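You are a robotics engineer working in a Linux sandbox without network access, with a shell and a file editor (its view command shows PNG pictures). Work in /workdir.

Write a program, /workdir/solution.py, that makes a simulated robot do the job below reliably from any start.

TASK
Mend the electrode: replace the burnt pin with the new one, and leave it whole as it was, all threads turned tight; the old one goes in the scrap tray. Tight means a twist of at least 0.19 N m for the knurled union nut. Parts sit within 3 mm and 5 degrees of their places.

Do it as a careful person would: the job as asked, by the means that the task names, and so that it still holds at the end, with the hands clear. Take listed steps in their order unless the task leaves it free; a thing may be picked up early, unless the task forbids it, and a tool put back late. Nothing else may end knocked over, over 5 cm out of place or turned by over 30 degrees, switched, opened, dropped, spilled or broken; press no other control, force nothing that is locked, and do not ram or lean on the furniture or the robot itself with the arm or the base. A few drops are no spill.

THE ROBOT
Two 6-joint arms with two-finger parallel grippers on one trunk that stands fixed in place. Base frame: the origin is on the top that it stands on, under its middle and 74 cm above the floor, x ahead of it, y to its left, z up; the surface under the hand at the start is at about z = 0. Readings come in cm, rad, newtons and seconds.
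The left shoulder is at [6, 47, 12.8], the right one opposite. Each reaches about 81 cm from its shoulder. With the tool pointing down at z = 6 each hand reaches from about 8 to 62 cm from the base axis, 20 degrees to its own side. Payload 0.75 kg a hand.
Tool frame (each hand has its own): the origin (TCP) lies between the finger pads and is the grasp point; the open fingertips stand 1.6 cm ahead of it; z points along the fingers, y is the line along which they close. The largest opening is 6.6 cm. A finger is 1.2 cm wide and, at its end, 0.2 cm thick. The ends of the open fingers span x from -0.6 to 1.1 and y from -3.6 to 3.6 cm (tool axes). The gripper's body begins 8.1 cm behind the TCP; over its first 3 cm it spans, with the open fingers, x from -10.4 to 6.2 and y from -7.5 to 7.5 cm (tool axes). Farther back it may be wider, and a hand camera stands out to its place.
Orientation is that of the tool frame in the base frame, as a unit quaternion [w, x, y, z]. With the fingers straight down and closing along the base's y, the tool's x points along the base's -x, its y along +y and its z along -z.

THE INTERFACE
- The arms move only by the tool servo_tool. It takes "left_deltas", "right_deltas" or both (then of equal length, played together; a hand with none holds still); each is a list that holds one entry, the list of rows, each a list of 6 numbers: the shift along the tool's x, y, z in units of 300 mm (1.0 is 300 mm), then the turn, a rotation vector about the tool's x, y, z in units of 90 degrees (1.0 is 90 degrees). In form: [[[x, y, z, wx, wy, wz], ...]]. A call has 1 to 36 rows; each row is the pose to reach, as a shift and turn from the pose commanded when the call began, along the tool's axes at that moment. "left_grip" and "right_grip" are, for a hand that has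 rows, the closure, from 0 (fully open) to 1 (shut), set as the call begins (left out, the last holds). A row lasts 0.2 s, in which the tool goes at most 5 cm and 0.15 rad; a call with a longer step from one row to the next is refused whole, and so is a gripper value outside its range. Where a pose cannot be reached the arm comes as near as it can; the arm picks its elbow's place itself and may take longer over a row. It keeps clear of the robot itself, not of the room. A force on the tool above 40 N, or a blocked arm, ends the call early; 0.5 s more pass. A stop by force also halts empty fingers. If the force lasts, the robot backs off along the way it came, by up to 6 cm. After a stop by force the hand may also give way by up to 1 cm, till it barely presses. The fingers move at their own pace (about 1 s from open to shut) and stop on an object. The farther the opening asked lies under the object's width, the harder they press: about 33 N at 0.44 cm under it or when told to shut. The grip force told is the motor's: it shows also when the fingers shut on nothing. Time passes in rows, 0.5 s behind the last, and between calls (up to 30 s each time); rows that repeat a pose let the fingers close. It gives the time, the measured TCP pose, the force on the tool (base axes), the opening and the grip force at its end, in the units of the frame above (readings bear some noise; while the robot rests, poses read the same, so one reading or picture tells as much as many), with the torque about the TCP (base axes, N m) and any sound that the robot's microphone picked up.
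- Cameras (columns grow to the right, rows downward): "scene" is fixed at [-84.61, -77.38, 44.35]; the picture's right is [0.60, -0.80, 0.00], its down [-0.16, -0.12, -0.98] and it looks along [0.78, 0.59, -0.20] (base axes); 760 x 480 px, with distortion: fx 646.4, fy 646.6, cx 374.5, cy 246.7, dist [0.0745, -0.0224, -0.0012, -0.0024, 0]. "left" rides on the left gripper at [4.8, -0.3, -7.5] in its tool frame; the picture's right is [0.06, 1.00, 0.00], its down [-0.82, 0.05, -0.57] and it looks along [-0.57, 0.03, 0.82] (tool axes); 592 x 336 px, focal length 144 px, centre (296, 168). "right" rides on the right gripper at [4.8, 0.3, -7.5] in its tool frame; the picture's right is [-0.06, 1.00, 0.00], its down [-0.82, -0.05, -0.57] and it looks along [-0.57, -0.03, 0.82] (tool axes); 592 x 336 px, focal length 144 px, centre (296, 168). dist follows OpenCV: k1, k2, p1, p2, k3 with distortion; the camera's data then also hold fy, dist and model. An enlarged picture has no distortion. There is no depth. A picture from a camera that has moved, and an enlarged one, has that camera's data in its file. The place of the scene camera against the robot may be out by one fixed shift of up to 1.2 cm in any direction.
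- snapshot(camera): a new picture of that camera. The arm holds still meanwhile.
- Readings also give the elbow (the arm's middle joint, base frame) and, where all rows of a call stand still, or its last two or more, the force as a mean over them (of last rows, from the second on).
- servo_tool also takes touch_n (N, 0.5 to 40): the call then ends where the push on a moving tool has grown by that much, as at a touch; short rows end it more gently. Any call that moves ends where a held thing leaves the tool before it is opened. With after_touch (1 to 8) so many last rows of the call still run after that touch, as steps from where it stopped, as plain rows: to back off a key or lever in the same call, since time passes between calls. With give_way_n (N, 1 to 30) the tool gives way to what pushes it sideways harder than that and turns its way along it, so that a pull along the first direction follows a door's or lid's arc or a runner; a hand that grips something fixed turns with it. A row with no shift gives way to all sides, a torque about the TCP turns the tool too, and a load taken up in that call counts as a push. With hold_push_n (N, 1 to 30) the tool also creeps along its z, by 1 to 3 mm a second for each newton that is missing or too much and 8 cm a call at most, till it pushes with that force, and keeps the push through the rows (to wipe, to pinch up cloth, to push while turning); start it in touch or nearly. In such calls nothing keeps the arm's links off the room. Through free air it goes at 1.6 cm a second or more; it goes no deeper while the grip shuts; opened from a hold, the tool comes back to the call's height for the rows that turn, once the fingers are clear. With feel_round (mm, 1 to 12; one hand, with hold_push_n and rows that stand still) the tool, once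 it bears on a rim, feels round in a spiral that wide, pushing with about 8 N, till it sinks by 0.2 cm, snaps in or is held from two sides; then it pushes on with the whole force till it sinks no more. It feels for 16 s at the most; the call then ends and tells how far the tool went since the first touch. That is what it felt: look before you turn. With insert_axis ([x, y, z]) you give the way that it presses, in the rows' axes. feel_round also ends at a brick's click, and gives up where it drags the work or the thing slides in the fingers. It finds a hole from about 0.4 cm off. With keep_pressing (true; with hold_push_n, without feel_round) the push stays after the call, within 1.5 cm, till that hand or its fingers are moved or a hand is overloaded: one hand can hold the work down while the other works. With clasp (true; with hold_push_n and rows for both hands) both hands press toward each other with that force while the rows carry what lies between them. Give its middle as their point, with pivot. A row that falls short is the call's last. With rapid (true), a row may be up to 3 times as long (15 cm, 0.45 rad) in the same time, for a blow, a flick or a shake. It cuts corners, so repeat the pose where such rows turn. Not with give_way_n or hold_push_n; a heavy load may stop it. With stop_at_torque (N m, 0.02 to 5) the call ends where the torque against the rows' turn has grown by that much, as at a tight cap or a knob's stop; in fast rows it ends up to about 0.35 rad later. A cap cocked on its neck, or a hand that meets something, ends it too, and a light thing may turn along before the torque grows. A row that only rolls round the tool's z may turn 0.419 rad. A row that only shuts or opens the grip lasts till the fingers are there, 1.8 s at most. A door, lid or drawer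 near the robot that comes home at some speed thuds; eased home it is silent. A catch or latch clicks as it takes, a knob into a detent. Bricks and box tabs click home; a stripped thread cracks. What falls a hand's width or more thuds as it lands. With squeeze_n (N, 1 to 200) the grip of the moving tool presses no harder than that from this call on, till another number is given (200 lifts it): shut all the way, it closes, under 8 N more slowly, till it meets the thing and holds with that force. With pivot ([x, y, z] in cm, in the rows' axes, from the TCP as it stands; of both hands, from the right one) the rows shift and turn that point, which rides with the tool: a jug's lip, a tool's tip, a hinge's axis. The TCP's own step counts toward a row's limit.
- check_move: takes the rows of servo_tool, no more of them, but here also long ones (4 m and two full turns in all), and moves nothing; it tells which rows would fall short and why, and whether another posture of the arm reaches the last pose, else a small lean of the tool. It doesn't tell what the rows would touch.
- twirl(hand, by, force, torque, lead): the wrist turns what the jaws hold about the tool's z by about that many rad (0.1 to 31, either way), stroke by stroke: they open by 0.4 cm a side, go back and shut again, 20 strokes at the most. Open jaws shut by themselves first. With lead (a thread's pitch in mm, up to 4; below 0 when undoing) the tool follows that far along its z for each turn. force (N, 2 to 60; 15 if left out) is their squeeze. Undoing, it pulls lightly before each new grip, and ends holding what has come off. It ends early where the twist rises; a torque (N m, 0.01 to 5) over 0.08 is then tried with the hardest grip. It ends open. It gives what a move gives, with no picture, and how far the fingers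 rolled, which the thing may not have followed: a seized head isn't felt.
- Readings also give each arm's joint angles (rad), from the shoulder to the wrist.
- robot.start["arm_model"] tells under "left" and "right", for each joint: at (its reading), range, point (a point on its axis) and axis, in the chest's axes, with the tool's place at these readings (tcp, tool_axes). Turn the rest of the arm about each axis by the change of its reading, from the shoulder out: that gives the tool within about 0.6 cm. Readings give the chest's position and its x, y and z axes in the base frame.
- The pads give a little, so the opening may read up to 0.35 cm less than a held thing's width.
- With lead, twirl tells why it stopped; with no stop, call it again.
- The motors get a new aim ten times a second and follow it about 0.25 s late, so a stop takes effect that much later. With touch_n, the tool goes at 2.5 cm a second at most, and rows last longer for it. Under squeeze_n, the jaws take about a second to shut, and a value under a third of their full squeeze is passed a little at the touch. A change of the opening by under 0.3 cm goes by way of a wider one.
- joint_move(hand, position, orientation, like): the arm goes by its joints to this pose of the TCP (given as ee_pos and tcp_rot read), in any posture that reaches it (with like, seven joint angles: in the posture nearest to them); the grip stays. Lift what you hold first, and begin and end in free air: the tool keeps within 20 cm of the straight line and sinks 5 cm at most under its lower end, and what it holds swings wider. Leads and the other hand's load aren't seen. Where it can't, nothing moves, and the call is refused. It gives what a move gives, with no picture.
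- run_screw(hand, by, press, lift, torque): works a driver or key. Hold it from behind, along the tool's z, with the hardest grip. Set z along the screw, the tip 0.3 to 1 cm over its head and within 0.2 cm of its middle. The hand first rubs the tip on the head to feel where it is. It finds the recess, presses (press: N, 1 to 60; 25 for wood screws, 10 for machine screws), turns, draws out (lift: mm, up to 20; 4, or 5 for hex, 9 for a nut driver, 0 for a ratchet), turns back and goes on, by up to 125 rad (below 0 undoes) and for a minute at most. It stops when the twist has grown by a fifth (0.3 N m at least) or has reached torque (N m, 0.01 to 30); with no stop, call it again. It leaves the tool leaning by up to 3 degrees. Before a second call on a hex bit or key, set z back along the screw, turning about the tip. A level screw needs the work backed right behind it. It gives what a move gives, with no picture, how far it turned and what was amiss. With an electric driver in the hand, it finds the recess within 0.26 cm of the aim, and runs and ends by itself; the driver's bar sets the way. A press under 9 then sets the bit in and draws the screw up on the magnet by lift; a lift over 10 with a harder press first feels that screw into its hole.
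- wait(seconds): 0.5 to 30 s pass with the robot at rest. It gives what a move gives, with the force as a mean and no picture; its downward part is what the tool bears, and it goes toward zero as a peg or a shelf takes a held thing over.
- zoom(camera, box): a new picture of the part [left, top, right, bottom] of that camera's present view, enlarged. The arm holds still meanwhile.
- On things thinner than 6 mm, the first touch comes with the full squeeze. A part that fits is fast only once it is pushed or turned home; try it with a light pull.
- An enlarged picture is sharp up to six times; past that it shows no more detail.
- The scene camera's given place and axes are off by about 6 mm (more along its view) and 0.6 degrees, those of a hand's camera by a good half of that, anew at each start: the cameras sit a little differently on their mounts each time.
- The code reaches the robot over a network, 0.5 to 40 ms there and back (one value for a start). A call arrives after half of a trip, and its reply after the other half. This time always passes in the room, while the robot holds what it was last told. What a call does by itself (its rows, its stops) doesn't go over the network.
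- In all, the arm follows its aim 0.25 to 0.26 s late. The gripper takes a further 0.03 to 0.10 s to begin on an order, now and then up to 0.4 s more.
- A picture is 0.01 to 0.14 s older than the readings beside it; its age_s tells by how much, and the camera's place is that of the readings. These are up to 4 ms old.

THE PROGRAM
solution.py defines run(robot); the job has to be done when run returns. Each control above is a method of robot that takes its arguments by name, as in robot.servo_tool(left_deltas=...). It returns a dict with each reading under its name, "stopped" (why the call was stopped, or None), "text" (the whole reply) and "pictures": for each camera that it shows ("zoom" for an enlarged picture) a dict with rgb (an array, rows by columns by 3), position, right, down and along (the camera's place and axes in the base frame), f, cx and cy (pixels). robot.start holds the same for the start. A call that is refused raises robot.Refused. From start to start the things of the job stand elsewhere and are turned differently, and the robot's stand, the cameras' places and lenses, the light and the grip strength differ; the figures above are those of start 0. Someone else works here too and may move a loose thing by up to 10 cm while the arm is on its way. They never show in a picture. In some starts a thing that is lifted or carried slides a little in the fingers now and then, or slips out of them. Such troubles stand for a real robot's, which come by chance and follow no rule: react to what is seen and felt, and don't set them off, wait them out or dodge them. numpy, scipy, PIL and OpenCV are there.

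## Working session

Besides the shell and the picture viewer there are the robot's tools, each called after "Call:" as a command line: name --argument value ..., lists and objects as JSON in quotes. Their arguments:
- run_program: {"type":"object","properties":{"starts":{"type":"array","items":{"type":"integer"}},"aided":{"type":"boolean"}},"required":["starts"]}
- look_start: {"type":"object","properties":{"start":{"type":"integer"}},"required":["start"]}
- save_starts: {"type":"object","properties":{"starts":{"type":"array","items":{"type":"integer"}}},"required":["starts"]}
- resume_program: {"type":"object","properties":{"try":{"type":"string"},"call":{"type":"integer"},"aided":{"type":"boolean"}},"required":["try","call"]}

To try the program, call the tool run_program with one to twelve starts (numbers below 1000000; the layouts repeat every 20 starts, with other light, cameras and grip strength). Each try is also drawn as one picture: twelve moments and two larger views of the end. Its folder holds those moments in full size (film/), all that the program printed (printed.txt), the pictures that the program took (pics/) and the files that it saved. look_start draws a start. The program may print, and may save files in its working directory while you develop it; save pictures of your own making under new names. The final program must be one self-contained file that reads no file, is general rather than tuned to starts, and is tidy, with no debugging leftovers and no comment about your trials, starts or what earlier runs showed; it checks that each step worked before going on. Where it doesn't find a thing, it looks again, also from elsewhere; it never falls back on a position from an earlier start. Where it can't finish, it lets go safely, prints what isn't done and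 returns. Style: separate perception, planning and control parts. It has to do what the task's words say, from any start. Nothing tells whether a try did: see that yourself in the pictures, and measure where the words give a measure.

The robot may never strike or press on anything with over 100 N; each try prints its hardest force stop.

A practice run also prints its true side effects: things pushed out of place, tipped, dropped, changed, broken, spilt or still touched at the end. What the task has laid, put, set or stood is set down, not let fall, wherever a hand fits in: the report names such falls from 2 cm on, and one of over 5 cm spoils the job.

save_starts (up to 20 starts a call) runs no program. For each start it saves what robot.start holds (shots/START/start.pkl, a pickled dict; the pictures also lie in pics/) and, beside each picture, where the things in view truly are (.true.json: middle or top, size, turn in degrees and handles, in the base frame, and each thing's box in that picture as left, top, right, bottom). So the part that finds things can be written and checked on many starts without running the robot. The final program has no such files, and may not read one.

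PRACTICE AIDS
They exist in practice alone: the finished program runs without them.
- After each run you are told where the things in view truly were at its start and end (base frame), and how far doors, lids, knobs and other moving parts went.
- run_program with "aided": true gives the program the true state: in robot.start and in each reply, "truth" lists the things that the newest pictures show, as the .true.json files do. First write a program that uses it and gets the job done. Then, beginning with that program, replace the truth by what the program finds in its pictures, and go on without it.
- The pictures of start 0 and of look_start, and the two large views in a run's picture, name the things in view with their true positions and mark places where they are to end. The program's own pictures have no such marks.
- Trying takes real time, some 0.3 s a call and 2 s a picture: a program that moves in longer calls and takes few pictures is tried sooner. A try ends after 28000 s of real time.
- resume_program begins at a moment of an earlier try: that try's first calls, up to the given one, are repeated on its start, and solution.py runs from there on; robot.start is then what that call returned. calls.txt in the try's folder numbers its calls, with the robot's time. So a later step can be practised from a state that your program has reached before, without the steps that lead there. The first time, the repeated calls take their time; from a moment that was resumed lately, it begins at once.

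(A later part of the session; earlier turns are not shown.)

```bash
cd /workdir; cat src/32_parts.py src/35_finding.py src/40_calibration.py
```

```text
class Part:
    """A turned part. Its frame has the origin in the middle of its foot, and z along its axis.

    The profile runs from the inside of the foot outward and up. The faces are the profile's lines whose
    rims stand out against their darker neighbours, and a groove is a dark ring between two heights.
    Rests tells the tilts at which the part can lie, each with the point of the axis to take it by.
    Upright, it is held with the tool's origin at grip above the foot, and the fingers then read the
    width, or near it. Seat is the height of its foot in the welder.
    """

    CELL = 0.02

    def __init__(self, name, colour, contrast, profile, faces, rests, grip, width, seat, groove=()):
        self.name, self.colour, self.contrast, self.faces, self.groove = name, colour, contrast, faces, groove
        self.rests, self.grip, self.width, self.seat = rests, grip, width, seat
        self.widths = (0.95 * width - 0.15, 1.05 * width + 0.15)
        self.profile = np.array(profile, float)
        self.radius, self.height = self.profile.max(0)
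        section = np.zeros((int(self.height / self.CELL) + 9, int(self.radius / self.CELL) + 9), np.uint8)
        cv2.fillPoly(section, [np.round(self.profile / self.CELL + (0, 4)).astype(np.int32)], 1)
        self.section = cv2.erode(section, np.ones((5, 5), np.uint8))

    def at_rest(self, middle, tilt, heading):
        """Its pose when it lies on the table with its middle over a place."""
        R = rotation(UP * np.radians(heading)) @ rotation((0, np.radians(tilt), 0))
        foot = np.asarray(middle, float) - R[:, 2] * self.height / 2
        foot[2] = self.depth(R[:, 2])
        return pose(foot, R)

    def middle(self, P):
        return apply(P, UP * self.height / 2)

    def depth(self, axis):
        """How far the part reaches below the middle of its foot when its axis has that direction."""
        return (self.profile @ (norm(axis[:2]), -axis[2])).max()

    def diameter(self, height):
        return 2 * self.CELL * (np.flatnonzero(self.section[int(height / self.CELL) + 4]).max() + 2)

    def hull(self):
        return np.vstack([circle(self.radius + 0.1, z, ANY, 12)[:, :3] for z in (-0.6, self.height)])

    def silhouette(self, picture, P):
        rims = [circle(radius, z, ANY, 20)[:, :3] for radius, z in self.profile[1:-1]]
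        pixels = np.round(np.clip(picture.pixels_of(apply(P, rims)), -2000, 2000) * 4).astype(np.int32)
        image = np.zeros_like(picture.masked)
        for pair in zip(pixels, pixels[1:]):
            cv2.fillConvexPoly(image, cv2.convexHull(np.vstack(pair)), 1, cv2.LINE_8, 2)
        return (image > 0) & (picture.masked == 0)

    def hides(self, points, eye):
        way = (eye - points) / norm(eye - points, axis=1)[:, None]
        march = points[:, None] + np.arange(0.1, 6.0, 0.1)[None, :, None] * way[:, None]
        rows = np.clip(np.round(march[..., 2] / self.CELL).astype(int) + 4, 0, len(self.section) - 1)
        columns = np.minimum((norm(march[..., :2], axis=2) / self.CELL).astype(int), self.section.shape[1] - 1)
        return self.section[rows, columns].any(1)

    def outline(self, eye):
        lines = np.roll(self.profile, -1, 0) - self.profile
        normals = np.c_[lines[:, 1], -lines[:, 0]] / norm(lines, axis=1)[:, None]
        rows = []
        for k, (radius, z) in enumerate(self.profile):
            if radius > 0 and lines[k - 1] @ normals[k] > 0:
                rim = circle(radius, z, self.contrast, int(16 + 16 * radius))
                before, after = (rim[:, 6:9] * n[0] + UP * n[1] for n in (normals[k - 1], normals[k]))
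                facing = [((eye - rim[:, :3]) * n).sum(1) > 0 for n in (before, after)]
                rim[:, 6:9] = before + after
                rows.append(rim[facing[0] != facing[1]])
                if k in self.faces or k - 1 in self.faces:
                    rim[:, 6:] = np.c_[before if k in self.faces else after, np.tile(BRIGHT, (len(rim), 1))]
                    rows.append(rim[facing[0] & facing[1]])
            if normals[k, 0] > 0.5 and lines[k, 1] > 0.25:
                cosine = (radius - normals[k, 1] * (eye[2] - z) / normals[k, 0]) / (norm(eye[:2]) + 1e-9)
                for side in (-1, 1) if abs(cosine) < 1 else ():
                    out = direction(heading_of(eye) + side * np.degrees(np.arccos(cosine)))
                    ends = [out * r + UP * height for r, height in (self.profile[k], self.profile[k] + lines[k])]
                    rows.append(segment(*ends, out, self.contrast, int(2 + 5 * lines[k, 1])))
        for z, side in zip(self.groove, (-1, 1)):
            rim = circle(self.radius, z, DARK, 60)
            way = eye - rim[:, :3]
            rim, square_on = np.c_[rim[:, :6], np.tile(np.r_[side * UP, DARK], (60, 1))], (rim[:, 6:9] * way).sum(1)
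            rows.append(rim[square_on > 0.6 * norm(way, axis=1)])
        rows = np.vstack(rows)
        return rows[~self.hides(rows[:, :3], eye)]


NUT_PROFILE = [(1.55, 0), (2.01, 0), (2.1, 0.1), (2.1, 1.92), (1.29, 1.95), (1.29, 1.3), (1.55, 1.3)]
HEAD_PROFILE = [(0.55, 0), (0.72, 0), (0.8, 0.08), (0.8, 0.5), (1.5, 0.5), (1.5, 0.93), (1.2, 1), (1.2, 2.62),
                (1.13, 2.7), (0.58, 2.7)]
PIN_PROFILE = [(0, 0), (0.76, 0), (0.82, 0.06), (0.82, 1.45), (0.5, 1.6), (0.5, 4.85), (0.4, 5.3), (0.17, 5.75),
               (0, 5.75)]

NUT = Part("union nut", "brass", (0.1, 0, 1), NUT_PROFILE, (0, 3), {0: 1.1, 90: 1.1, 180: 0.9},
           grip=1.9, width=4.03, seat=6.7, groove=(1.29, 1.43))
HEAD = Part("electrode head", "copper", (0.1, 0.7, 0.5), HEAD_PROFILE, (8,), {0: 2.0, 36: 2.0, 100: 2.2, 180: 0.75},
            grip=3.0, width=2.22, seat=7.0)
NEW_PIN = Part("new pin", "cream", (0.7, 0, 1.5), PIN_PROFILE, (7,), {0: 3.4, 95: 2.8}, grip=4.4, width=0.87, seat=5.5)
BURNT_PIN = Part("burnt pin", "brown", ANY, PIN_PROFILE, (), {0: 3.4, 95: 2.8}, grip=4.6, width=0.87, seat=5.5)


# --------------------------------------------------------------------------------------------------
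# Perception: finding things by their colour and shape
# --------------------------------------------------------------------------------------------------

def disc(radius):
    return cv2.getStructuringElement(cv2.MORPH_ELLIPSE, (2 * int(radius) + 1,) * 2)


def near(mask, radius):
    return cv2.dilate(np.uint8(mask), disc(radius)) > 0


def table_tones(picture):
    """The tones of the bare table, from a wide picture taken from high above it."""
    steps = np.linspace(-20, 20, 41)
    below = picture.camera[:3, 3] * (1, 1, 0) + np.array([(x, y, 0) for x in steps for y in steps])
    pixels = picture.pixels_of(below)
    return np.median(picture.sample(pixels[picture.shows(pixels)][None])[0], axis=0)


def colour_mask(picture, colour):
    tones = cv2.GaussianBlur(picture.tones, (0, 0), 1.2) if colour == "table" else picture.tones
    bright, red, yellow = np.moveaxis(tones - picture.table, 2, 0)
    strength, hue = np.hypot(red, yellow), np.degrees(np.arctan2(yellow, red))
    if colour == "brass":
        mask = (strength > 0.2) & (hue > 45) & (hue < 85)
    elif colour == "copper":
        mask = (strength > 0.3) & (hue > 11) & (hue < 40)
    elif colour == "metal":
        mask = (strength > 0.25) & (hue > 11) & (hue < 85)
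    elif colour == "red":
        mask = (strength > 0.45) & (np.abs(hue) < 10)
    elif colour == "cream":
        mask = (yellow > 0.07) & (red > 0.025) & (bright > -0.1) & ~near(strength > 0.24, 2)
        mask |= near(mask, 0.5 * picture.f / picture.camera[2, 3]) & (picture.rgb.max(2) > 225) & (strength < 0.24)
    elif colour == "brown":
        mask = (red > 0.075) & (hue > 0) & (hue < 42) & (bright < 0.1) & ~near(strength > 0.42, 3)
    else:
        mask = (strength < 0.06) & (bright < 0.5) & (bright > -0.6)
    if colour in ("brass", "copper", "metal"):  # glare washes their flat faces out to a pale yellow
        mask |= near(mask, picture.f / picture.camera[2, 3]) & (picture.rgb[..., 0] > 247) & (yellow > 0.04)
    return np.uint8(mask & (picture.masked == 0))


@dataclass
class Blob:
    """A patch of one colour: its points on a level plane, their middle and its area (cm2)."""
    mask: np.ndarray
    points: np.ndarray
    place: np.ndarray
    area: float


def blobs(picture, colour, height, least_area):
    mask = cv2.morphologyEx(colour_mask(picture, colour), cv2.MORPH_CLOSE, disc(1))
    found = []
    for contour in cv2.findContours(mask, cv2.RETR_EXTERNAL, cv2.CHAIN_APPROX_SIMPLE)[0]:
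        if cv2.contourArea(contour) < 6:
            continue
        filled = cv2.drawContours(np.zeros_like(mask), [contour], 0, 1, -1) > 0
        pixels = np.argwhere(filled)[:, ::-1]
        place = picture.on_level(pixels.mean(0), height)
        seen = apply(inv(picture.camera), place)
        area = len(pixels) * (seen[2] / picture.f) ** 2 * seen[2] / norm(seen)
        if area > least_area and norm(seen) < 80:
            found.append(Blob(filled, picture.on_level(pixels, height), place, area))
    return found


def colour_share(picture, colour, points, unseen=0.0):
    """How many of those points that the picture shows have the colour."""
    pixels = picture.pixels_of(points)
    x, y = np.round(pixels[picture.shows(pixels)]).astype(int).T
    return colour_mask(picture, colour)[y, x].mean() if len(x) > 3 else unseen


def bare_share(picture, place, radius, unseen=0.0):
    """How much of a ring round a place shows bare table."""
    return colour_share(picture, "table", circle(radius, 0, ANY, 60, place)[:, :3], unseen)


def mask_load(picture, part, held):
    """Masks a held part, also where it stands out farther than it should; held is its pose in the camera's frame."""
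    close_by = near(picture.enclosed(apply(held, part.hull())), 1.5 * picture.f / norm(part.middle(held)))
    picture.masked |= near(colour_mask(picture, part.colour) & close_by, 4)
    picture.mask(apply(held, part.hull()))


def fitted_fingers(picture, expected, opening):
    """The fit of the tool's frame to the open fingertips, which are darker than all round them, or None."""
    outline = finger_outline(opening)

    def fit(depth):
        T = slide_outline(picture, expected, lambda eye: outline, 56, [pose(depth * UP)], clip=0.15)
        T = pose(apply(T, UP) - expected[:3, 2], expected[:3, :3])
        return fit_outline(picture, T, lambda eye: outline, [0.5] * 3 + [0.004] * 3, expected=expected)

    def contrast(fit):
        pixels, normals = project_outline(picture, fit.T, outline)
        outside, inside = picture.sample([pixels + 2.5 * normals, pixels - 2.5 * normals])[..., 0]
        return np.clip(outside - inside, 0, 0.5).mean() * fit.share

    best = max((fit(depth) for depth in np.linspace(-0.9, 0.9, 7)), key=contrast)
    debug("fingers", best.share, untwist(inv(expected) @ best.T), contrast(best))
    return best if best.share > 0.88 and contrast(best) > 0.33 else None


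def welder_candidates(picture):
    """Places and headings of what could be the welder, the likeliest first."""
    found = []
    for blob in blobs(picture, "metal", 5.0, 15):
        bare = bare_share(picture, blob.place, 10.0)
        if blob.area < 110 and bare > 0.5:
            long_side = np.linalg.eigh(np.cov(blob.points[:, :2].T))[1][:, 1]
            found.append((bare ** 3 * min(blob.area, 35), blob.place, wrap(2 * (heading_of(long_side) - 90)) / 2))
    return [(place, heading) for _, place, heading in sorted(found, key=lambda item: -item[0])]


def tray_place(picture):
    """The middle of the scrap tray and whether all of it shows, or None."""
    found = blobs(picture, "red", 2.0, 25)
    if not found:
        return None
    tray = max(found, key=lambda blob: blob.area)
    middle, size, _ = cv2.minAreaRect(np.float32(tray.points[:, :2]))
    return np.r_[middle, 0.0], min(size) > 10.1 and max(size) > 13.3


def tray_contents(picture):
    """The area (cm2) that things cover inside the scrap tray."""
    found = blobs(picture, "red", 0.5, 25)
    if not found:
        return 0.0
    tray = max(found, key=lambda blob: blob.area)
    inside = cv2.fillConvexPoly(np.zeros_like(picture.masked), cv2.convexHull(np.argwhere(tray.mask)[:, ::-1]), 1)
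    covered = cv2.erode(inside, disc(4)) & (1 - colour_mask(picture, "red")) & (picture.masked == 0)
    return tray.area * cv2.morphologyEx(covered, cv2.MORPH_OPEN, disc(2)).sum() / tray.mask.sum()


def on_welder(place):
    return (np.abs(place[0]) < 4.6) & (np.abs(place[1]) < 8.0)


def part_candidates(picture, part):
    """Blobs that have a part's colour and about its size."""
    largest = 2.6 * part.radius * max(part.height, 2 * part.radius) + 2
    return [blob for blob in blobs(picture, part.colour, part.height / 2, 0.9 * part.radius ** 2)
            if blob.area < largest and bare_share(picture, blob.place, part.radius + 3.0) > 0.3]


@dataclass
class Sighting:
    """A part's pose in the bench frame, the tilt at which it rests, and how well the picture agrees."""
    pose: np.ndarray
    tilt: float
    merit: float


def fit_at_rest(picture, part, P):
    """Slides and turns a resting part's pose onto the edges. Returns it with the share of edges found."""
    upward = np.abs(P[2, :3])
    spread = np.r_[0.5 - 0.4 * upward, 0.005 + 0.2 * upward]
    fit = fit_outline(picture, inv(picture.camera) @ P, part.outline, spread, (8, 5, 4, 3))
    return picture.camera @ fit.T, fit.share


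def followed_pose(picture, part, P):
    """The pose of a part that is expected to rest within a centimetre of P, or None."""
    reach = 2 * int(0.5 * picture.f / norm(picture.camera[:3, 3] - P[:3, 3]))
    slid = picture.camera @ slide_outline(picture, inv(picture.camera) @ P, part.outline, reach)
    middle = picture.on_level(picture.pixels_of(part.middle(slid)), part.middle(P)[2])
    fits = [fit_at_rest(picture, part, guess) for guess in (P, shifted(P, middle - part.middle(P)))]
    P, share = max(fits, key=lambda fit: fit[1])
    shape = part.silhouette(picture, P)
    coloured = colour_mask(picture, part.colour)[shape].mean() if shape.any() else 0.0
    debug("follow", part.name, P[:3, 3], share, coloured)
    return P if share > 0.42 and coloured > 0.15 else None


def slide_in_fingers(picture, part, tool, held):
    """How far a held part has clearly slid, in the tool's frame; tool is that frame in the camera's."""
    def fit(slide):
        return fit_outline(picture, tool @ shifted(held, slide), part.outline, [0.06] * 3 + [0.02] * 3, (8, 5, 3))

    slides = [(0, 0, z) for z in np.arange(0.2, 1.7, 0.15)] + [(x, 0, 0) for x in (-0.6, -0.45, -0.3, 0.3, 0.45, 0.6)]
    share, slide = max((fit(slide).share * (0.85 if slide[0] else 1), slide) for slide in slides)
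    debug("held", part.name, fit((0, 0, 0)).share, share, np.array(slide))
    return np.array(slide) * (fit((0, 0, 0)).share < 0.75 * share)


def height_on_axis(picture, part):
    """The height of the foot of a part that sits upright on the electrode, or None."""
    beneath = [(1.5, 4.0, 7.5)] + [(0.5, 7.5, 11.2)] * (part in (HEAD, NUT)) + [(1.2, 7.5, 9.7)] * (part is NUT)

    def fit(height):
        def outline(eye):
            rows = part.outline(eye)
            return rows[~behind_cylinders(rows[:, :3] + height * UP, eye + height * UP, beneath)]
        spread = (0.03, 0.03, 0.1, 0.01, 0.01, 0.01)
        return fit_outline(picture, inv(picture.camera) @ pose(height * UP), outline, spread, (6, 4, 3))

    best = max((fit(part.seat + rise) for rise in np.arange(-0.2, 2.5, 0.2)), key=lambda fit: fit.share)
    debug("seated", part.name, (picture.camera @ best.T)[:3, 3], best.share)
    return (picture.camera @ best.T)[2, 3] if best.share > {NEW_PIN: 0.4, BURNT_PIN: 0.7}.get(part, 0.62) else None


def resting_pose(picture, part, blob):
    """The way of lying on the table that explains a blob best."""
    def overlap(P):
        shape = part.silhouette(picture, P)
        return (shape & blob.mask).sum() / (shape | blob.mask).sum()

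    def centred(tilt, heading):
        P = part.at_rest(blob.place, tilt, heading)
        for _ in range(2):
            shape = np.argwhere(part.silhouette(picture, P))[:, ::-1]
            if len(shape):
                P = shifted(P, blob.place - picture.on_level(shape.mean(0), blob.place[2]))
        return P

    sightings = []
    for tilt in part.rests:
        for headings in (range(0, 180, 15), range(180, 360, 15)) if 0 < tilt < 180 else ([0],):
            P, share = fit_at_rest(picture, part, max((centred(tilt, heading) for heading in headings), key=overlap))
            sightings.append(Sighting(P, tilt, overlap(P) * (0.5 + 0.5 * share)))
    debug("   rests", [(s.tilt, round(float(s.merit), 2)) for s in sightings])
    return max(sightings, key=lambda sighting: sighting.merit)


class TableMap:
    """How far each place on the table lies from any thing, and from tall things, by the latest pictures."""

    CELL, HALF = 0.5, 55

    def __init__(self):
        steps = np.arange(-self.HALF, self.HALF + 0.01, self.CELL)
        self.shape = (len(steps), len(steps))
        self.places = np.stack(np.meshgrid(steps, steps, 0.0, indexing="ij"), -1).reshape(-1, 3)
        self.bare, self.taken = np.zeros((2, len(self.places)), np.uint8)
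        self.room, self.room_from_tall = np.zeros((2, len(self.places)))

    def add(self, picture, trunk, left_out=False):
        """Takes in a wide picture; the pixels that are left out count as bare table.

        Whatever covers much of the table is taken as tall, but for the welder and the robot's trunk.
        So is all that lies beyond the map's rim.
        """
        pixels, seen = picture.pixels_of(self.places), apply(inv(picture.camera), self.places)
        shown = picture.shows(pixels) & (seen[:, 2] > 1) & (norm(seen, axis=1) < 2.2 * picture.camera[2, 3])
        shown &= ~behind_cylinders(self.places, picture.camera[:3, 3], [(2.6, 0, 11.5)])
        x, y = np.round(pixels[shown]).astype(int).T
        self.bare[shown] = cv2.medianBlur(colour_mask(picture, "table") | left_out, 3)[y, x]
        self.taken[shown] = 1 - self.bare[shown]
        rim = np.abs(self.places).max(1) == self.HALF
        self.bare[on_welder(self.places.T) | rim] = 0
        bulky = cv2.morphologyEx(self.taken.reshape(self.shape), cv2.MORPH_CLOSE, disc(2))
        bulky = cv2.morphologyEx(bulky, cv2.MORPH_OPEN, disc(6))
        _, labels, stats, _ = cv2.connectedComponentsWithStats(bulky)
        sizes = np.maximum(stats[:, cv2.CC_STAT_WIDTH], stats[:, cv2.CC_STAT_HEIGHT]) * self.CELL
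        tall = bulky & (sizes[labels] > 22) & ~np.isin(labels, labels.ravel()[self.index([AXIS, trunk])])
        tall |= rim.reshape(self.shape)
        bare, inside, outside = (cv2.distanceTransform(mask.reshape(self.shape), cv2.DIST_L2, 5).ravel() * self.CELL
                                 for mask in (self.bare, tall, 1 - tall))
        self.room, self.room_from_tall = bare, np.minimum(outside, 99) - inside

    def room_at(self, points):
        return self.room[self.index(points)]

    def is_open(self, points):
        """Whether places have been seen, and with nothing tall on them."""
        cells = self.index(points)
        return (self.bare | self.taken)[cells].all() and self.room_from_tall[cells].min() > 0

    def index(self, points):
        cells = np.round((np.asarray(points)[..., :2] + self.HALF) / self.CELL).astype(int)
        cells = np.clip(cells, 0, self.shape[0] - 1)
        return cells[..., 0] * self.shape[0] + cells[..., 1]


# --------------------------------------------------------------------------------------------------
# Perception: where a hand truly is
# --------------------------------------------------------------------------------------------------

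class Calibration:
    """Maps an arm's readings to the bench frame: the base frame, moved to the table under the electrode.

    The unknowns are the six joints' offsets, the camera's seat on its mount, and the welder's place
    and turn. Every sight of the welder or of the hand's own fingers refines them.
    """

    SPREAD = np.r_[0.012, 0.012, 0.012, 0.05, 0.05, 0.06, [0.3] * 3, [0.004] * 3, 3.0, 3.0, 0.4, 0.15]
    JITTER = np.r_[[0.025] * 3, [0.001] * 3]

    def __init__(self, kinematics, mount):
        self.kinematics = kinematics
        self.mounts = [mount]
        self.guess = np.zeros(16)
        self.state = np.zeros(16)
        self.sights = []

    def start_from(self, place, heading):
        self.guess[12:] = (place[0], place[1], 0.0, np.radians(heading))
        self.sights = [sight for sight in self.sights if sight[0] is None]
        self.state = self.guess.copy()
        self.solve()

    def bench(self, state=None):
        """The bench frame in the base frame."""
        return pose((self.state if state is None else state)[12:15])

    def trunk(self):
        """The place of the robot's trunk in the bench frame."""
        return inv(self.bench())[:3, 3]

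    def welder(self, state=None):
        """The welder's pose in the bench frame."""
        return pose(R=rotation(UP * (self.state if state is None else state)[15]))

    def correction(self, q, state=None):
        """Takes a pose that is read at the joint angles q to the true pose in the bench frame."""
        state = self.state if state is None else state
        return inv(self.bench(state)) @ self.kinematics.forward(q + state[:6]) @ inv(self.kinematics.forward(q))

    def mount(self, state=None):
        """The camera in the tool's frame."""
        state = self.state if state is None else state
        first = self.mounts[0]
        mean = np.mean([untwist(inv(first) @ mount) for mount in self.mounts], axis=0)
        return first @ twist(mean) @ twist(state[6:12])

    def camera(self, q, reported, state=None):
        state = self.state if state is None else state
        return self.correction(q, state) @ reported @ twist(state[6:12])

    def joints_for(self, T):
        """The joint readings at which the tool truly has the pose T, or None."""
        q = self.kinematics.inverse(self.bench() @ T)
        return None if q is None else q - self.state[:6]

    def add_sight(self, fit, q=None, reported=None):
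        """Takes in a fit of the welder, or (with no joint angles) a fit of the fingers."""
        lever = np.eye(6)
        lever[:3, 3:] = np.cross(np.eye(3), inv(fit.T)[:3, 3] * 0.5).T
        jitter = lever @ np.diag(self.JITTER ** 2) @ lever.T
        information = fit.information @ inv(np.eye(6) + jitter @ fit.information)
        values, vectors = np.linalg.eigh((information + information.T) / 2)
        self.sights.append((q, reported, inv(fit.T), (vectors * np.sqrt(np.maximum(values, 0))).T))
        self.solve()

    def misses(self, state):
        tool, welder = inv(self.mount(state)), self.welder(state)
        return [root @ untwist(measured @ (tool if q is None else inv(self.camera(q, reported, state)) @ welder))
                for q, reported, measured, root in self.sights]

    def solve(self):
        for _ in range(3 if self.sights else 0):
            misses = np.array(self.misses(self.state))
            weight = np.repeat(1 / (1 + (misses ** 2).sum(1) / 60), 6)
            J = np.array([np.ravel(self.misses(self.state + step)) - misses.ravel()
                          for step in np.eye(16) * 1e-5]).T / 1e-5
            prior = self.SPREAD ** -2
            self.state -= np.linalg.solve(J.T @ (J * weight[:, None]) + np.diag(prior),
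                                          J.T @ (weight * misses.ravel()) + prior * (self.state - self.guess))
```

```bash
cd /workdir; cat src/50_planning.py src/60_arm.py
```

```text
# --------------------------------------------------------------------------------------------------
# Planning
# --------------------------------------------------------------------------------------------------

class Trouble(Exception):
    """A step did not work."""


class FellShort(Trouble):
    """The arm ended a move early, as it could not take a pose on the way."""


class Stopped(Trouble):
    """The arm has met something, with its hand at the place."""

    def __init__(self, message, place):
        super().__init__(message)
        self.place = place


class Lost(Trouble):
    """A part is not where it was thought to be; the place is where it was last known."""

    def __init__(self, message, part, place):
        super().__init__(message)
        self.part, self.place = part, place


class Missing(Lost):
    """A part was looked for on the table in vain."""


FULL_OPENING = 6.6
PAD_MIDDLE = np.array([0.2, 0, 0])   # where an upright part's axis is to pass, in the tool's frame
PAD_END = np.array([0.35, 0, 1.0])   # where the axis of a part that is to be turned is to pass
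BODY = np.array([(x, y, z) for x, half in ((-10.4, 3), (-7, 4), (-3, 7.5), (0, 7.5), (3, 7.5), (6.2, 4))
                 for y in np.linspace(-half, half, 5) for z in (-8.3, -11)]
                + [(x, y, z) for x in (-3, 3) for y in (-3, 3) for z in (-16, -22)]
                + [(x, y, z) for x in (-1.5, 1.5) for y in (-5, -3, 3, 5) for z in (-3.5, -6)])
BODY_REACH = 11.0                    # how far the gripper's body stands out ahead of the fingers
CARRY_HEIGHT = 16.0                  # of the tool; whatever it holds then clears the electrode
BODY_CLEAR_HEIGHT = 19.5             # of the tool; the gripper's body then clears all that stands on the table
SAFE_HEIGHT = 31.0                   # of the tool; the fingers then clear it too
LEANS = sorted(range(-30, 60, 3), key=abs)  # of the fingers, away from the shoulder
LEAN_BACK = -35                      # the most that the hand can lean back with its fingertips on the table
SETTING_LEANS = [*range(LEAN_BACK, 27), *range(49, 54)]  # between these two ranges the wrist would be straight


def fingertips(T, opening):
    return apply(T, [(x, side * (opening / 2 + 0.1), 1.6) for side in (-1, 1) for x in (-0.15, 0.86)])


def tip_height(T):
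    return fingertips(T, 0)[:, 2].min()


def tool_over(place, heading, lean=0.0):
    """The tool pose that has the middle of its pads at a place."""
    return hand_down(place, heading, lean) @ pose(-PAD_MIDDLE)


def tool_holding(held, foot, heading, lean=0.0):
    """The tool pose that stands a part, held at that pose in the tool's frame, with its foot at a place."""
    level = hand_down((0, 0, 0), 0)[:3, :3]
    R = hand_down(foot, heading, lean)[:3, :3] @ level.T @ turn_onto(level @ held[:3, 2], UP) @ level
    return pose(foot - R @ held[:3, 3], R)


def tool_setting(part, held, place, heading, lean):
    """The tool pose that rests a held part, or else the fingertips, on the level of a place, with the part over it."""
    T = hand_down(AXIS, heading, lean)
    P = T @ held
    lowest = min(P[2, 3] - part.depth(P[:3, 2]), tip_height(T) - 0.05)
    return shifted(T, place - np.r_[part.middle(P)[:2], lowest])


def held_axis(held, lean):
    """The direction of a held part's axis when the hand has that lean and the heading zero."""
    return hand_down(AXIS, 0, lean)[:3, :3] @ held[:3, 2]


def turns_needed(tilt):
    """How often a part with that tilt has to be taken up and tipped to stand upright."""
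    return np.ceil(tilt / 100)


def best_rest(part, held):
    """The tilt nearest to upright at which a held part can be laid down, and the hand's lean for it."""
    tilts = np.array([angle_between(held_axis(held, lean), UP) for lean in SETTING_LEANS])
    options = [(turns_needed(rest) + miss / 20 + abs(lean) / 500 + 9 * (miss > 14), rest, lean)
               for rest in part.rests for miss, lean in zip(np.abs(tilts - rest), SETTING_LEANS)]
    return min(options)[1:]


@dataclass
class Grasp:
    """The tool's pose and the fingers' opening to take a part, and whether it can then go into the welder."""
    T: np.ndarray
    opening: float
    upright: bool


@dataclass
class Placing:
    """A place on the table, the hand's heading and lean to set a part down there, and the part's tilt then."""
    place: np.ndarray
    heading: float
    lean: float
    tilt: float


class Planner:
    """Chooses poses for one arm from its build, the map of the table and what sits on the electrode."""

    def __init__(self, calibration, table_map, on_electrode):
        self.calibration, self.kinematics, self.map = calibration, calibration.kinematics, table_map
        self.on_electrode = on_electrode
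        self.stops = []  # places where the hand has met something

    def shoulder(self):
        return apply(inv(self.calibration.bench()), self.kinematics.shoulder)

    def azimuth(self, place):
        """The heading from the shoulder to a place: with it, the wrist is not rolled."""
        return heading_of(np.asarray(place)[:2] - self.shoulder()[:2])

    def joints(self, T):
        """The joint angles for a pose that lies well within the arm's reach, or None."""
        wrist = apply(T, (0, 0, -self.kinematics.hand_length)) - self.shoulder()
        if 14 < norm(wrist[:2]) and norm(wrist) < 0.975 * self.kinematics.reach:
            q = self.calibration.joints_for(T)
            return q if self.kinematics.allows(q, 0.1) else None
        return None

    def reaches(self, T):
        return self.joints(T) is not None

    def first_reached(self, poses):
        for T in poses:
            if self.reaches(T):
                return T
        raise Trouble("a place is out of the arm's reach")

    def passing_distance(self, start, end):
        """How near a straight way comes to the trunk, seen from above."""
        way, trunk = (end - start)[:2], (self.calibration.trunk() - start)[:2]
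        return norm(trunk - np.clip(trunk @ unit(way), 0, norm(way)) * unit(way))

    def passes_trunk(self, place):
        """Whether the arm gets to a place without meeting the trunk."""
        way, trunk = ((point - self.shoulder()) * (1, 1, 0) for point in (place, self.calibration.trunk()))
        in_front = np.cross(way, trunk)[2] > 0 or norm(way) < norm(trunk)
        return in_front and self.passing_distance(self.shoulder(), place) > 5

    def before_trunk(self, place):
        while not self.passes_trunk(place):
            place = place + (1.0, 0, 0)
        return place

    def within_reach(self, T):
        """The pose, moved clear of the trunk, with the fingers leant as far as the arm needs to get there."""
        place = self.before_trunk(T[:3, 3])
        across = np.cross(direction(self.azimuth(place)), UP)
        return self.first_reached(pose(place, rotation(across * np.radians(lean)) @ T[:3, :3]) for lean in LEANS)

    def hover(self, place, height, turn=0.0, back=0.0):
        """A pose over a place, or some way back from it so that the camera has it in full view."""
        heading = self.azimuth(place) + turn
        return self.within_reach(tool_over(np.r_[place[:2], height] - back * direction(heading), heading))

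    def view(self, place, distance):
        """A pose from which the camera sees a place at some distance, clear of the fingers and their load."""
        point, place = self.calibration.mount()[:3, 3] + distance * UP, self.before_trunk(place)
        return self.first_reached(hand_down(place, self.azimuth(place), lean) @ pose(-point) for lean in LEANS)

    def clear_height(self, *places):
        """How high the tool has to go along some places for the hand to clear the tall things near them."""
        way = np.vstack([np.linspace(a, b, 30) for a, b in zip(places, places[1:] + places[-1:])])
        room = self.map.room_from_tall[self.map.index(way)].min()
        return CARRY_HEIGHT if room > BODY_REACH else BODY_CLEAR_HEIGHT if room > 4.5 else SAFE_HEIGHT + 1

    def close_view(self, place, back):
        """A pose for a close look at a place on the table."""
        return self.hover(place, np.clip(self.clear_height(place), CARRY_HEIGHT + 1, BODY_CLEAR_HEIGHT), back=back)

    def route(self, start, goal):
        """Poses that lead to a goal: up clear of all things, across with the fingers down, and round the trunk."""
        def over(T):
            return self.within_reach(hand_down(np.r_[T[:2, 3], height], heading_of(T[:3, 1]) - 90))

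        if norm((goal - start)[:2, 3]) < 2 and angle_between(goal[:3, 2], start[:3, 2]) < 20:
            return [goal]
        detour = [AXIS] if self.passing_distance(start[:3, 3], goal[:3, 3]) < 7.5 else []
        height = self.clear_height(start[:3, 3], *detour, goal[:3, 3])
        up, down = ([over(T)] if T[2, 3] < height - 1.0 else [] for T in (start, goal))
        return up + [self.hover(place, height) for place in detour] + down + [goal]

    def approachable(self, place):
        """Whether a place lies within the arm's range, and not in a tall thing."""
        return 8 < norm((place - self.shoulder())[:2]) < 68 and self.map.room_from_tall[self.map.index(place)] > 0

    def crowding(self, T):
        """How near the hand's body comes to tall things, the robot, the electrode and, low down, to anything."""
        body = apply(T, BODY)
        from_tall = self.map.room_from_tall[self.map.index(body)] + 0.2 * np.maximum(body[:, 2] - 9, 0)
        from_trunk, from_arm = (norm((body - at)[:, :2], axis=1) for at in (self.calibration.trunk(), self.shoulder()))
        from_electrode = np.maximum(norm(body[:, :2], axis=1) - 1, body[:, 2] - (10.5 if self.on_electrode else 6.8))
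        from_things = np.maximum(self.map.room_at(body), body[:, 2] - 4.5)
        lacks = [1 - from_tall, 5 - from_trunk, 3 * (7.3 - from_arm), 4 - 2 * from_electrode, 2 - from_things]
        return max(0, np.max(lacks))

    def awkwardness(self, T):
        """What speaks against working at a pose: crowding, a wrist that is nearly straight, a rolled forearm."""
        postures = [self.joints(T), self.joints(shifted(T, 3 * UP))]
        if any(q is None or abs(q[4]) < 0.2 or abs(q[3]) > 1.0 for q in postures) or not self.passes_trunk(T[:3, 3]):
            return np.inf
        return self.crowding(T) + 5 * max(0, 0.35 - abs(postures[0][4]))

    def grasps(self, part, sighting):
        """All the ways to take a resting part, each with what speaks against it."""
        P, tilt, azimuth = sighting.pose, sighting.tilt, self.azimuth(sighting.pose[:3, 3])
        lying = 0 < tilt < 180
        for step in range(0, 360, 90 if lying else 15):
            heading = step + (heading_of(P[:3, 2]) if lying else azimuth)
            end_on = lying and step % 180 != 0
            height = part.height / 2 if end_on else part.rests[tilt]
            width = part.height if end_on else part.diameter(height)
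            for lean in (0, LEAN_BACK, -18, 12, 24, 36):
                upright = tilt == 0 and lean == 0
                if upright:
                    T = tool_over(apply(P, UP * part.grip), heading)
                else:
                    T = hand_down(apply(P, UP * height), heading, lean) @ pose(-PAD_END)
                    T = shifted(T, UP * max(0, 0.15 - tip_height(T)))
                cost = self.awkwardness(T) + abs(wrap(heading - azimuth)) / 150 + abs(lean) / 60 + 2 * end_on
                if cost < np.inf and not upright and part is not BURNT_PIN:
                    cost += 2 + 2 * turns_needed(best_rest(part, inv(T) @ P)[0])
                for opening in np.minimum((FULL_OPENING, width + 2, width + 1), FULL_OPENING):
                    room = self.map.room_at(fingertips(T, opening)).min() if tip_height(T) < 2.3 else 1.0
                    yield cost + 5 * max(0, 1 - room) + 1.2 / (opening - width), Grasp(T, opening, upright)

    def grasp(self, part, sighting, failed):
        """The best way to take a resting part; poses that have failed are shunned."""
        def repeats(T):
            return sum(norm(difference(T, other) * (1, 1, 1, 4, 4, 4)) < 1.5 for other in failed)

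        cost, grasp = min(((cost + 1.5 * repeats(grasp.T), grasp) for cost, grasp in self.grasps(part, sighting)),
                          key=lambda option: option[0])
        debug("grasp", cost, grasp.T[:3, 3], "turn", wrap(heading_of(grasp.T[:3, 1]) - 90 - self.azimuth(grasp.T[:3, 3])), "lean", angle_between(grasp.T[:3, 2], -UP) * np.sign(-grasp.T[2, 0]), "open", grasp.opening)
        if cost == np.inf:
            raise Trouble(f"the {part.name} is out of the arm's reach")
        return grasp

    def spots(self):
        """Roomy places on the table with what speaks against them; the best, near the welder, come first."""
        places, room, room_from_tall = self.map.places, self.map.room, self.map.room_from_tall
        trunk = self.calibration.trunk()
        from_shoulder, from_trunk = (norm((places - point)[:, :2], axis=1) for point in (self.shoulder(), trunk))
        usable = (from_shoulder > 22) & (from_shoulder < 51) & (from_trunk > 14) & (places % 1 == 0).all(1)
        usable &= (places[:, 0] > trunk[0] + 4) & (room > 2.8) & (room_from_tall > 5)
        for stop in self.stops:
            usable &= norm((places - stop)[:, :2], axis=1) > 8
        cost = 0.08 * norm(places, axis=1) - np.minimum(room, 6) - 0.3 * np.minimum(room_from_tall, 13)
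        cost -= 0.1 * np.minimum(places[:, 0] - trunk[0], 14)
        return [(cost[k], places[k]) for k in np.flatnonzero(usable)[np.argsort(cost[usable])]]

    def drawback(self, part, held, placing):
        """What speaks against a placing, and against tipping the part from there if it is not yet upright."""
        poses = [tool_setting(part, held, placing.place, placing.heading, placing.lean)]
        if placing.tilt != 0:
            top = heading_of((poses[0] @ held)[:3, 2]) if placing.tilt < 180 else self.azimuth(placing.place)
            poses.append(hand_down(placing.place + 1.5 * UP, top, LEAN_BACK))
        ahead = [placing.place + BODY_REACH * direction(way) for way in (placing.heading, self.azimuth(placing.place))]
        if self.map.room_at(placing.place) < 2.8 or not self.map.is_open(ahead) or max(map(self.crowding, poses)) > 0.5:
            return np.inf
        return sum(self.awkwardness(T) for T in poses)

    def placing(self, part, held):
        """Where and how to set a held part down, as nearly upright as it goes and with its top outward, or None."""
        tilt, lean = best_rest(part, held)
        turn = np.clip(-heading_of(held_axis(held, lean)), -155, 155) if 0 < tilt < 180 else 0
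        least, best = np.inf, None
        for cost, place in self.spots():
            if cost >= least:
                break
            placing = Placing(place, self.azimuth(place) + turn, lean, tilt)
            cost += 4 * self.drawback(part, held, placing)
            if cost < least:
                least, best = cost, placing
        debug("placing", tilt, lean, turn, least, best and best.place)
        return best

    def tray_pose(self, held, tray):
        """The tool pose that puts a pin on the tray's floor, leaning at least so far that it will lie down inside."""
        heading = self.azimuth(tray)
        for lean in range(0, 58, 3):
            for short in (0.3, 1.3) if 41 < angle_between(held_axis(held, lean), UP) else ():
                T = tool_setting(BURNT_PIN, held, tray - short * direction(heading) + 0.4 * UP, heading, lean)
                if self.reaches(shifted(T, 4 * UP)):
                    return T
        raise Trouble("the scrap tray is out of the arm's reach")


# --------------------------------------------------------------------------------------------------
# Control: one arm
# --------------------------------------------------------------------------------------------------

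class Link:
    """The robot, with its latest readings."""

    def __init__(self, robot):
        self.robot = robot
        self.readings = dict(robot.start)

    def call(self, name, **arguments):
        try:
            reply = getattr(self.robot, name)(**arguments)
        except self.robot.Refused as refusal:
            raise Trouble(f"the robot refused a call: {refusal}") from refusal
        self.readings.update(reply)
        return reply


class Arm:
    """Moves a soft, sticky arm to true poses in the bench frame.

    The joints trail their aim by friction and by a sag. A slight tremble of the aim overcomes the
    friction; the sag is learnt in free air, and the arm aims beyond its goal by as much.
    """

    TREMBLE = np.array([0.009, 0.02, -0.012, 0.005, 0.007, 0.012])
    FADE = (1.0, 0.9, 0.8, 0.7, 0.55, 0.0)
    ROW_TURN = 0.13

    def __init__(self, link, side):
        self.link, self.side = link, side
        start = link.readings
        chest = pose(start["chest position"], np.array(start["chest axes"], float).T)
        self.kinematics = Kinematics(start["arm_model"][side], chest)
        mount = inv(self.reported()) @ Picture(start["pictures"][side]).reported
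        self.calibration = Calibration(self.kinematics, mount)
        self.sag = np.array([0.0, 0.012, 0.01, 0.0, 0.0, 0.0])
        self.aim = self.joints() - self.sag
        self.part = self.held = None  # what the fingers hold, and its pose in the tool's frame
        self.width = None             # the opening at which they last shut on something

    def reading(self, name):
        return self.link.readings[f"{self.side}_{name}"]

    def reported(self):
        w, x, y, z = self.reading("tcp_rot")
        return pose(self.reading("ee_pos"), Rotation.from_quat([x, y, z, w]).as_matrix())

    def joints(self):
        return np.array(self.reading("joint angles"))[Kinematics.JOINTS]

    def opening(self):
        return self.reading("grip_width")

    def pose(self):
        """The tool's true pose."""
        return self.calibration.correction(self.joints()) @ self.reported()

    def aim_for(self, T):
        q = self.calibration.joints_for(T)
        if not self.kinematics.allows(q):
            raise Trouble(f"the {self.side} arm does not reach {np.round(T[:3, 3])}")
        return q - self.sag

    def play(self, aims, **options):
        """Runs through a list of joint aims, one row each."""
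        for first in range(0, len(aims), 36):
            batch, origin = aims[first:first + 36], inv(self.kinematics.forward(self.aim))
            rows = [untwist(origin @ self.kinematics.forward(q)) / np.repeat([30, np.pi / 2], 3) for q in batch]
            reply = self.link.call("servo_tool", **{f"{self.side}_deltas": [np.array(rows).tolist()]}, **options)
            short = "out of reach" in reply["text"]
            if reply["stopped"]:
                self.link.call("wait", seconds=1.5)
            self.aim = self.joints() - self.sag if short or reply["stopped"] else batch[-1].copy()
            if self.part and self.opening() < 0.7 * self.width:
                part, self.part = self.part, None
                raise Lost(f"the {part.name} slipped out of the fingers", part, self.pose()[:3, 3])
            if reply["stopped"]:
                raise Stopped(f"the {self.side} arm met something and stopped", self.pose()[:3, 3])
            if short:
                raise FellShort(f"the {self.side} arm fell short of its goal")

    def line(self, goal, step):
        """Joint aims that take the tool straight from the present aim to the goal, while the wrist turns evenly."""
        start, end = (self.kinematics.forward(q)[:3, 3] for q in (self.aim, goal))
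        count = int(np.ceil(max(norm(end - start) / step, np.abs(goal - self.aim).sum() / self.ROW_TURN, 1)))
        aims = [self.kinematics.placed(self.aim + share * (goal - self.aim), start + share * (end - start))
                for share in np.arange(1, count + 1) / count]
        if any(aim is None for aim in aims):
            raise Trouble(f"the {self.side} arm has no straight way")
        return aims

    def travel(self, T, step=2.0):
        """Goes straight to a pose through free air, to within a centimetre or two. Backs away from what it meets."""
        start = self.aim
        for tries_left in (2, 1, 0):
            aims = self.line(self.aim_for(T), step)
            try:
                return self.play(aims + aims[-1:])
            except Stopped:
                self.play(self.line(start, step))
                raise
            except FellShort:
                if not tries_left and norm((self.pose() - T)[:3, 3]) > 2.5:
                    raise

    def roll(self, degrees):
        """Turns the empty hand about its fingers' direction, counterclockwise as seen from behind."""
        count = int(np.ceil(abs(degrees) / 21))
        self.play([self.aim - np.r_[np.zeros(5), np.radians(degrees) * (k + 1) / count] for k in range(count)])

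    def tremble(self, aims):
        shares = [1.0] * len(aims) + list(self.FADE)
        aims = aims + aims[-1:] * len(self.FADE)
        self.play([aim + self.TREMBLE * share * (-1) ** k for k, (aim, share) in enumerate(zip(aims, shares))])

    def glide(self, T, step=0.25):
        """Goes slowly and straight to a pose, yielding to what it touches. Returns how far off it stays."""
        self.tremble(self.line(self.aim_for(T), step))
        debug("glide", T[:3, 3], "miss", self.pose()[:3, 3] - T[:3, 3], np.degrees(difference(T, self.pose())[3:]))
        return self.pose()[:3, 3] - T[:3, 3]

    def glide_through(self, poses):
        self.tremble([self.aim_for(T) for T in poses])

    def feel_round(self, T, radius):
        """Glides in a widening spiral round a pose, and back to it."""
        shares = np.linspace(0, 1, 28)
        self.glide_through([shifted(T, radius * share ** 0.6 * direction(900 * share)) for share in shares] + [T, T])

    def twist(self, samples=1):
        """The torque (N m) with which something resists a clockwise turn of the hand, as seen from above."""
        torques = [self.reading("torque")[2]]
        while len(torques) < samples:
            self.link.call("wait", seconds=0.5)
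            torques.append(self.reading("torque")[2])
        return np.mean(torques)

    def learn_sag(self, T, gain):
        self.sag += gain * self.kinematics.step(self.joints(), difference(T, self.pose()), damping=2.0)

    def settle(self, T, tolerance=0.1, blocked=2.2):
        """Brings the tool to a pose in free air, to within the tolerance (cm) if it can."""
        for _ in range(6):
            miss = self.glide(T, 0.5)
            if norm(miss) > blocked:
                raise Stopped("something is in the hand's way", T[:3, 3])
            self.learn_sag(T, 0.9 if norm(miss) > 0.25 else 0.5)
            if norm(miss * (1, 1, 0.5)) < tolerance:
                break
        debug("  sag", self.sag * 1e3)

    def open(self, opening=FULL_OPENING):
        self.part = None
        self.play([self.aim] * 6, **{f"{self.side}_grip": float(np.clip(1 - opening / FULL_OPENING, 0, 1))})

    def grasp(self, part, P, least, most):
        """Shuts the fingers on a part that has the pose P. Tells whether they have got it, by the width they read."""
        before = self.opening()
        self.open(0.0)
        for _ in range(3):
            if self.opening() > most:  # the fingertips have met something wider, lower down
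                self.open(before)
                self.settle(shifted(self.pose(), 0.35 * UP))
                self.open(0.0)
        debug("shut", self.opening())
        self.width = self.opening()
        if not least < self.width <= most:
            self.open(before)
            return False
        self.part, self.held = part, inv(self.pose()) @ P
        self.held[1, 3] -= part.middle(self.held)[1]
        return True

    def foot(self):
        """Where the held part's foot is."""
        return (self.pose() @ self.held)[:3, 3]
```

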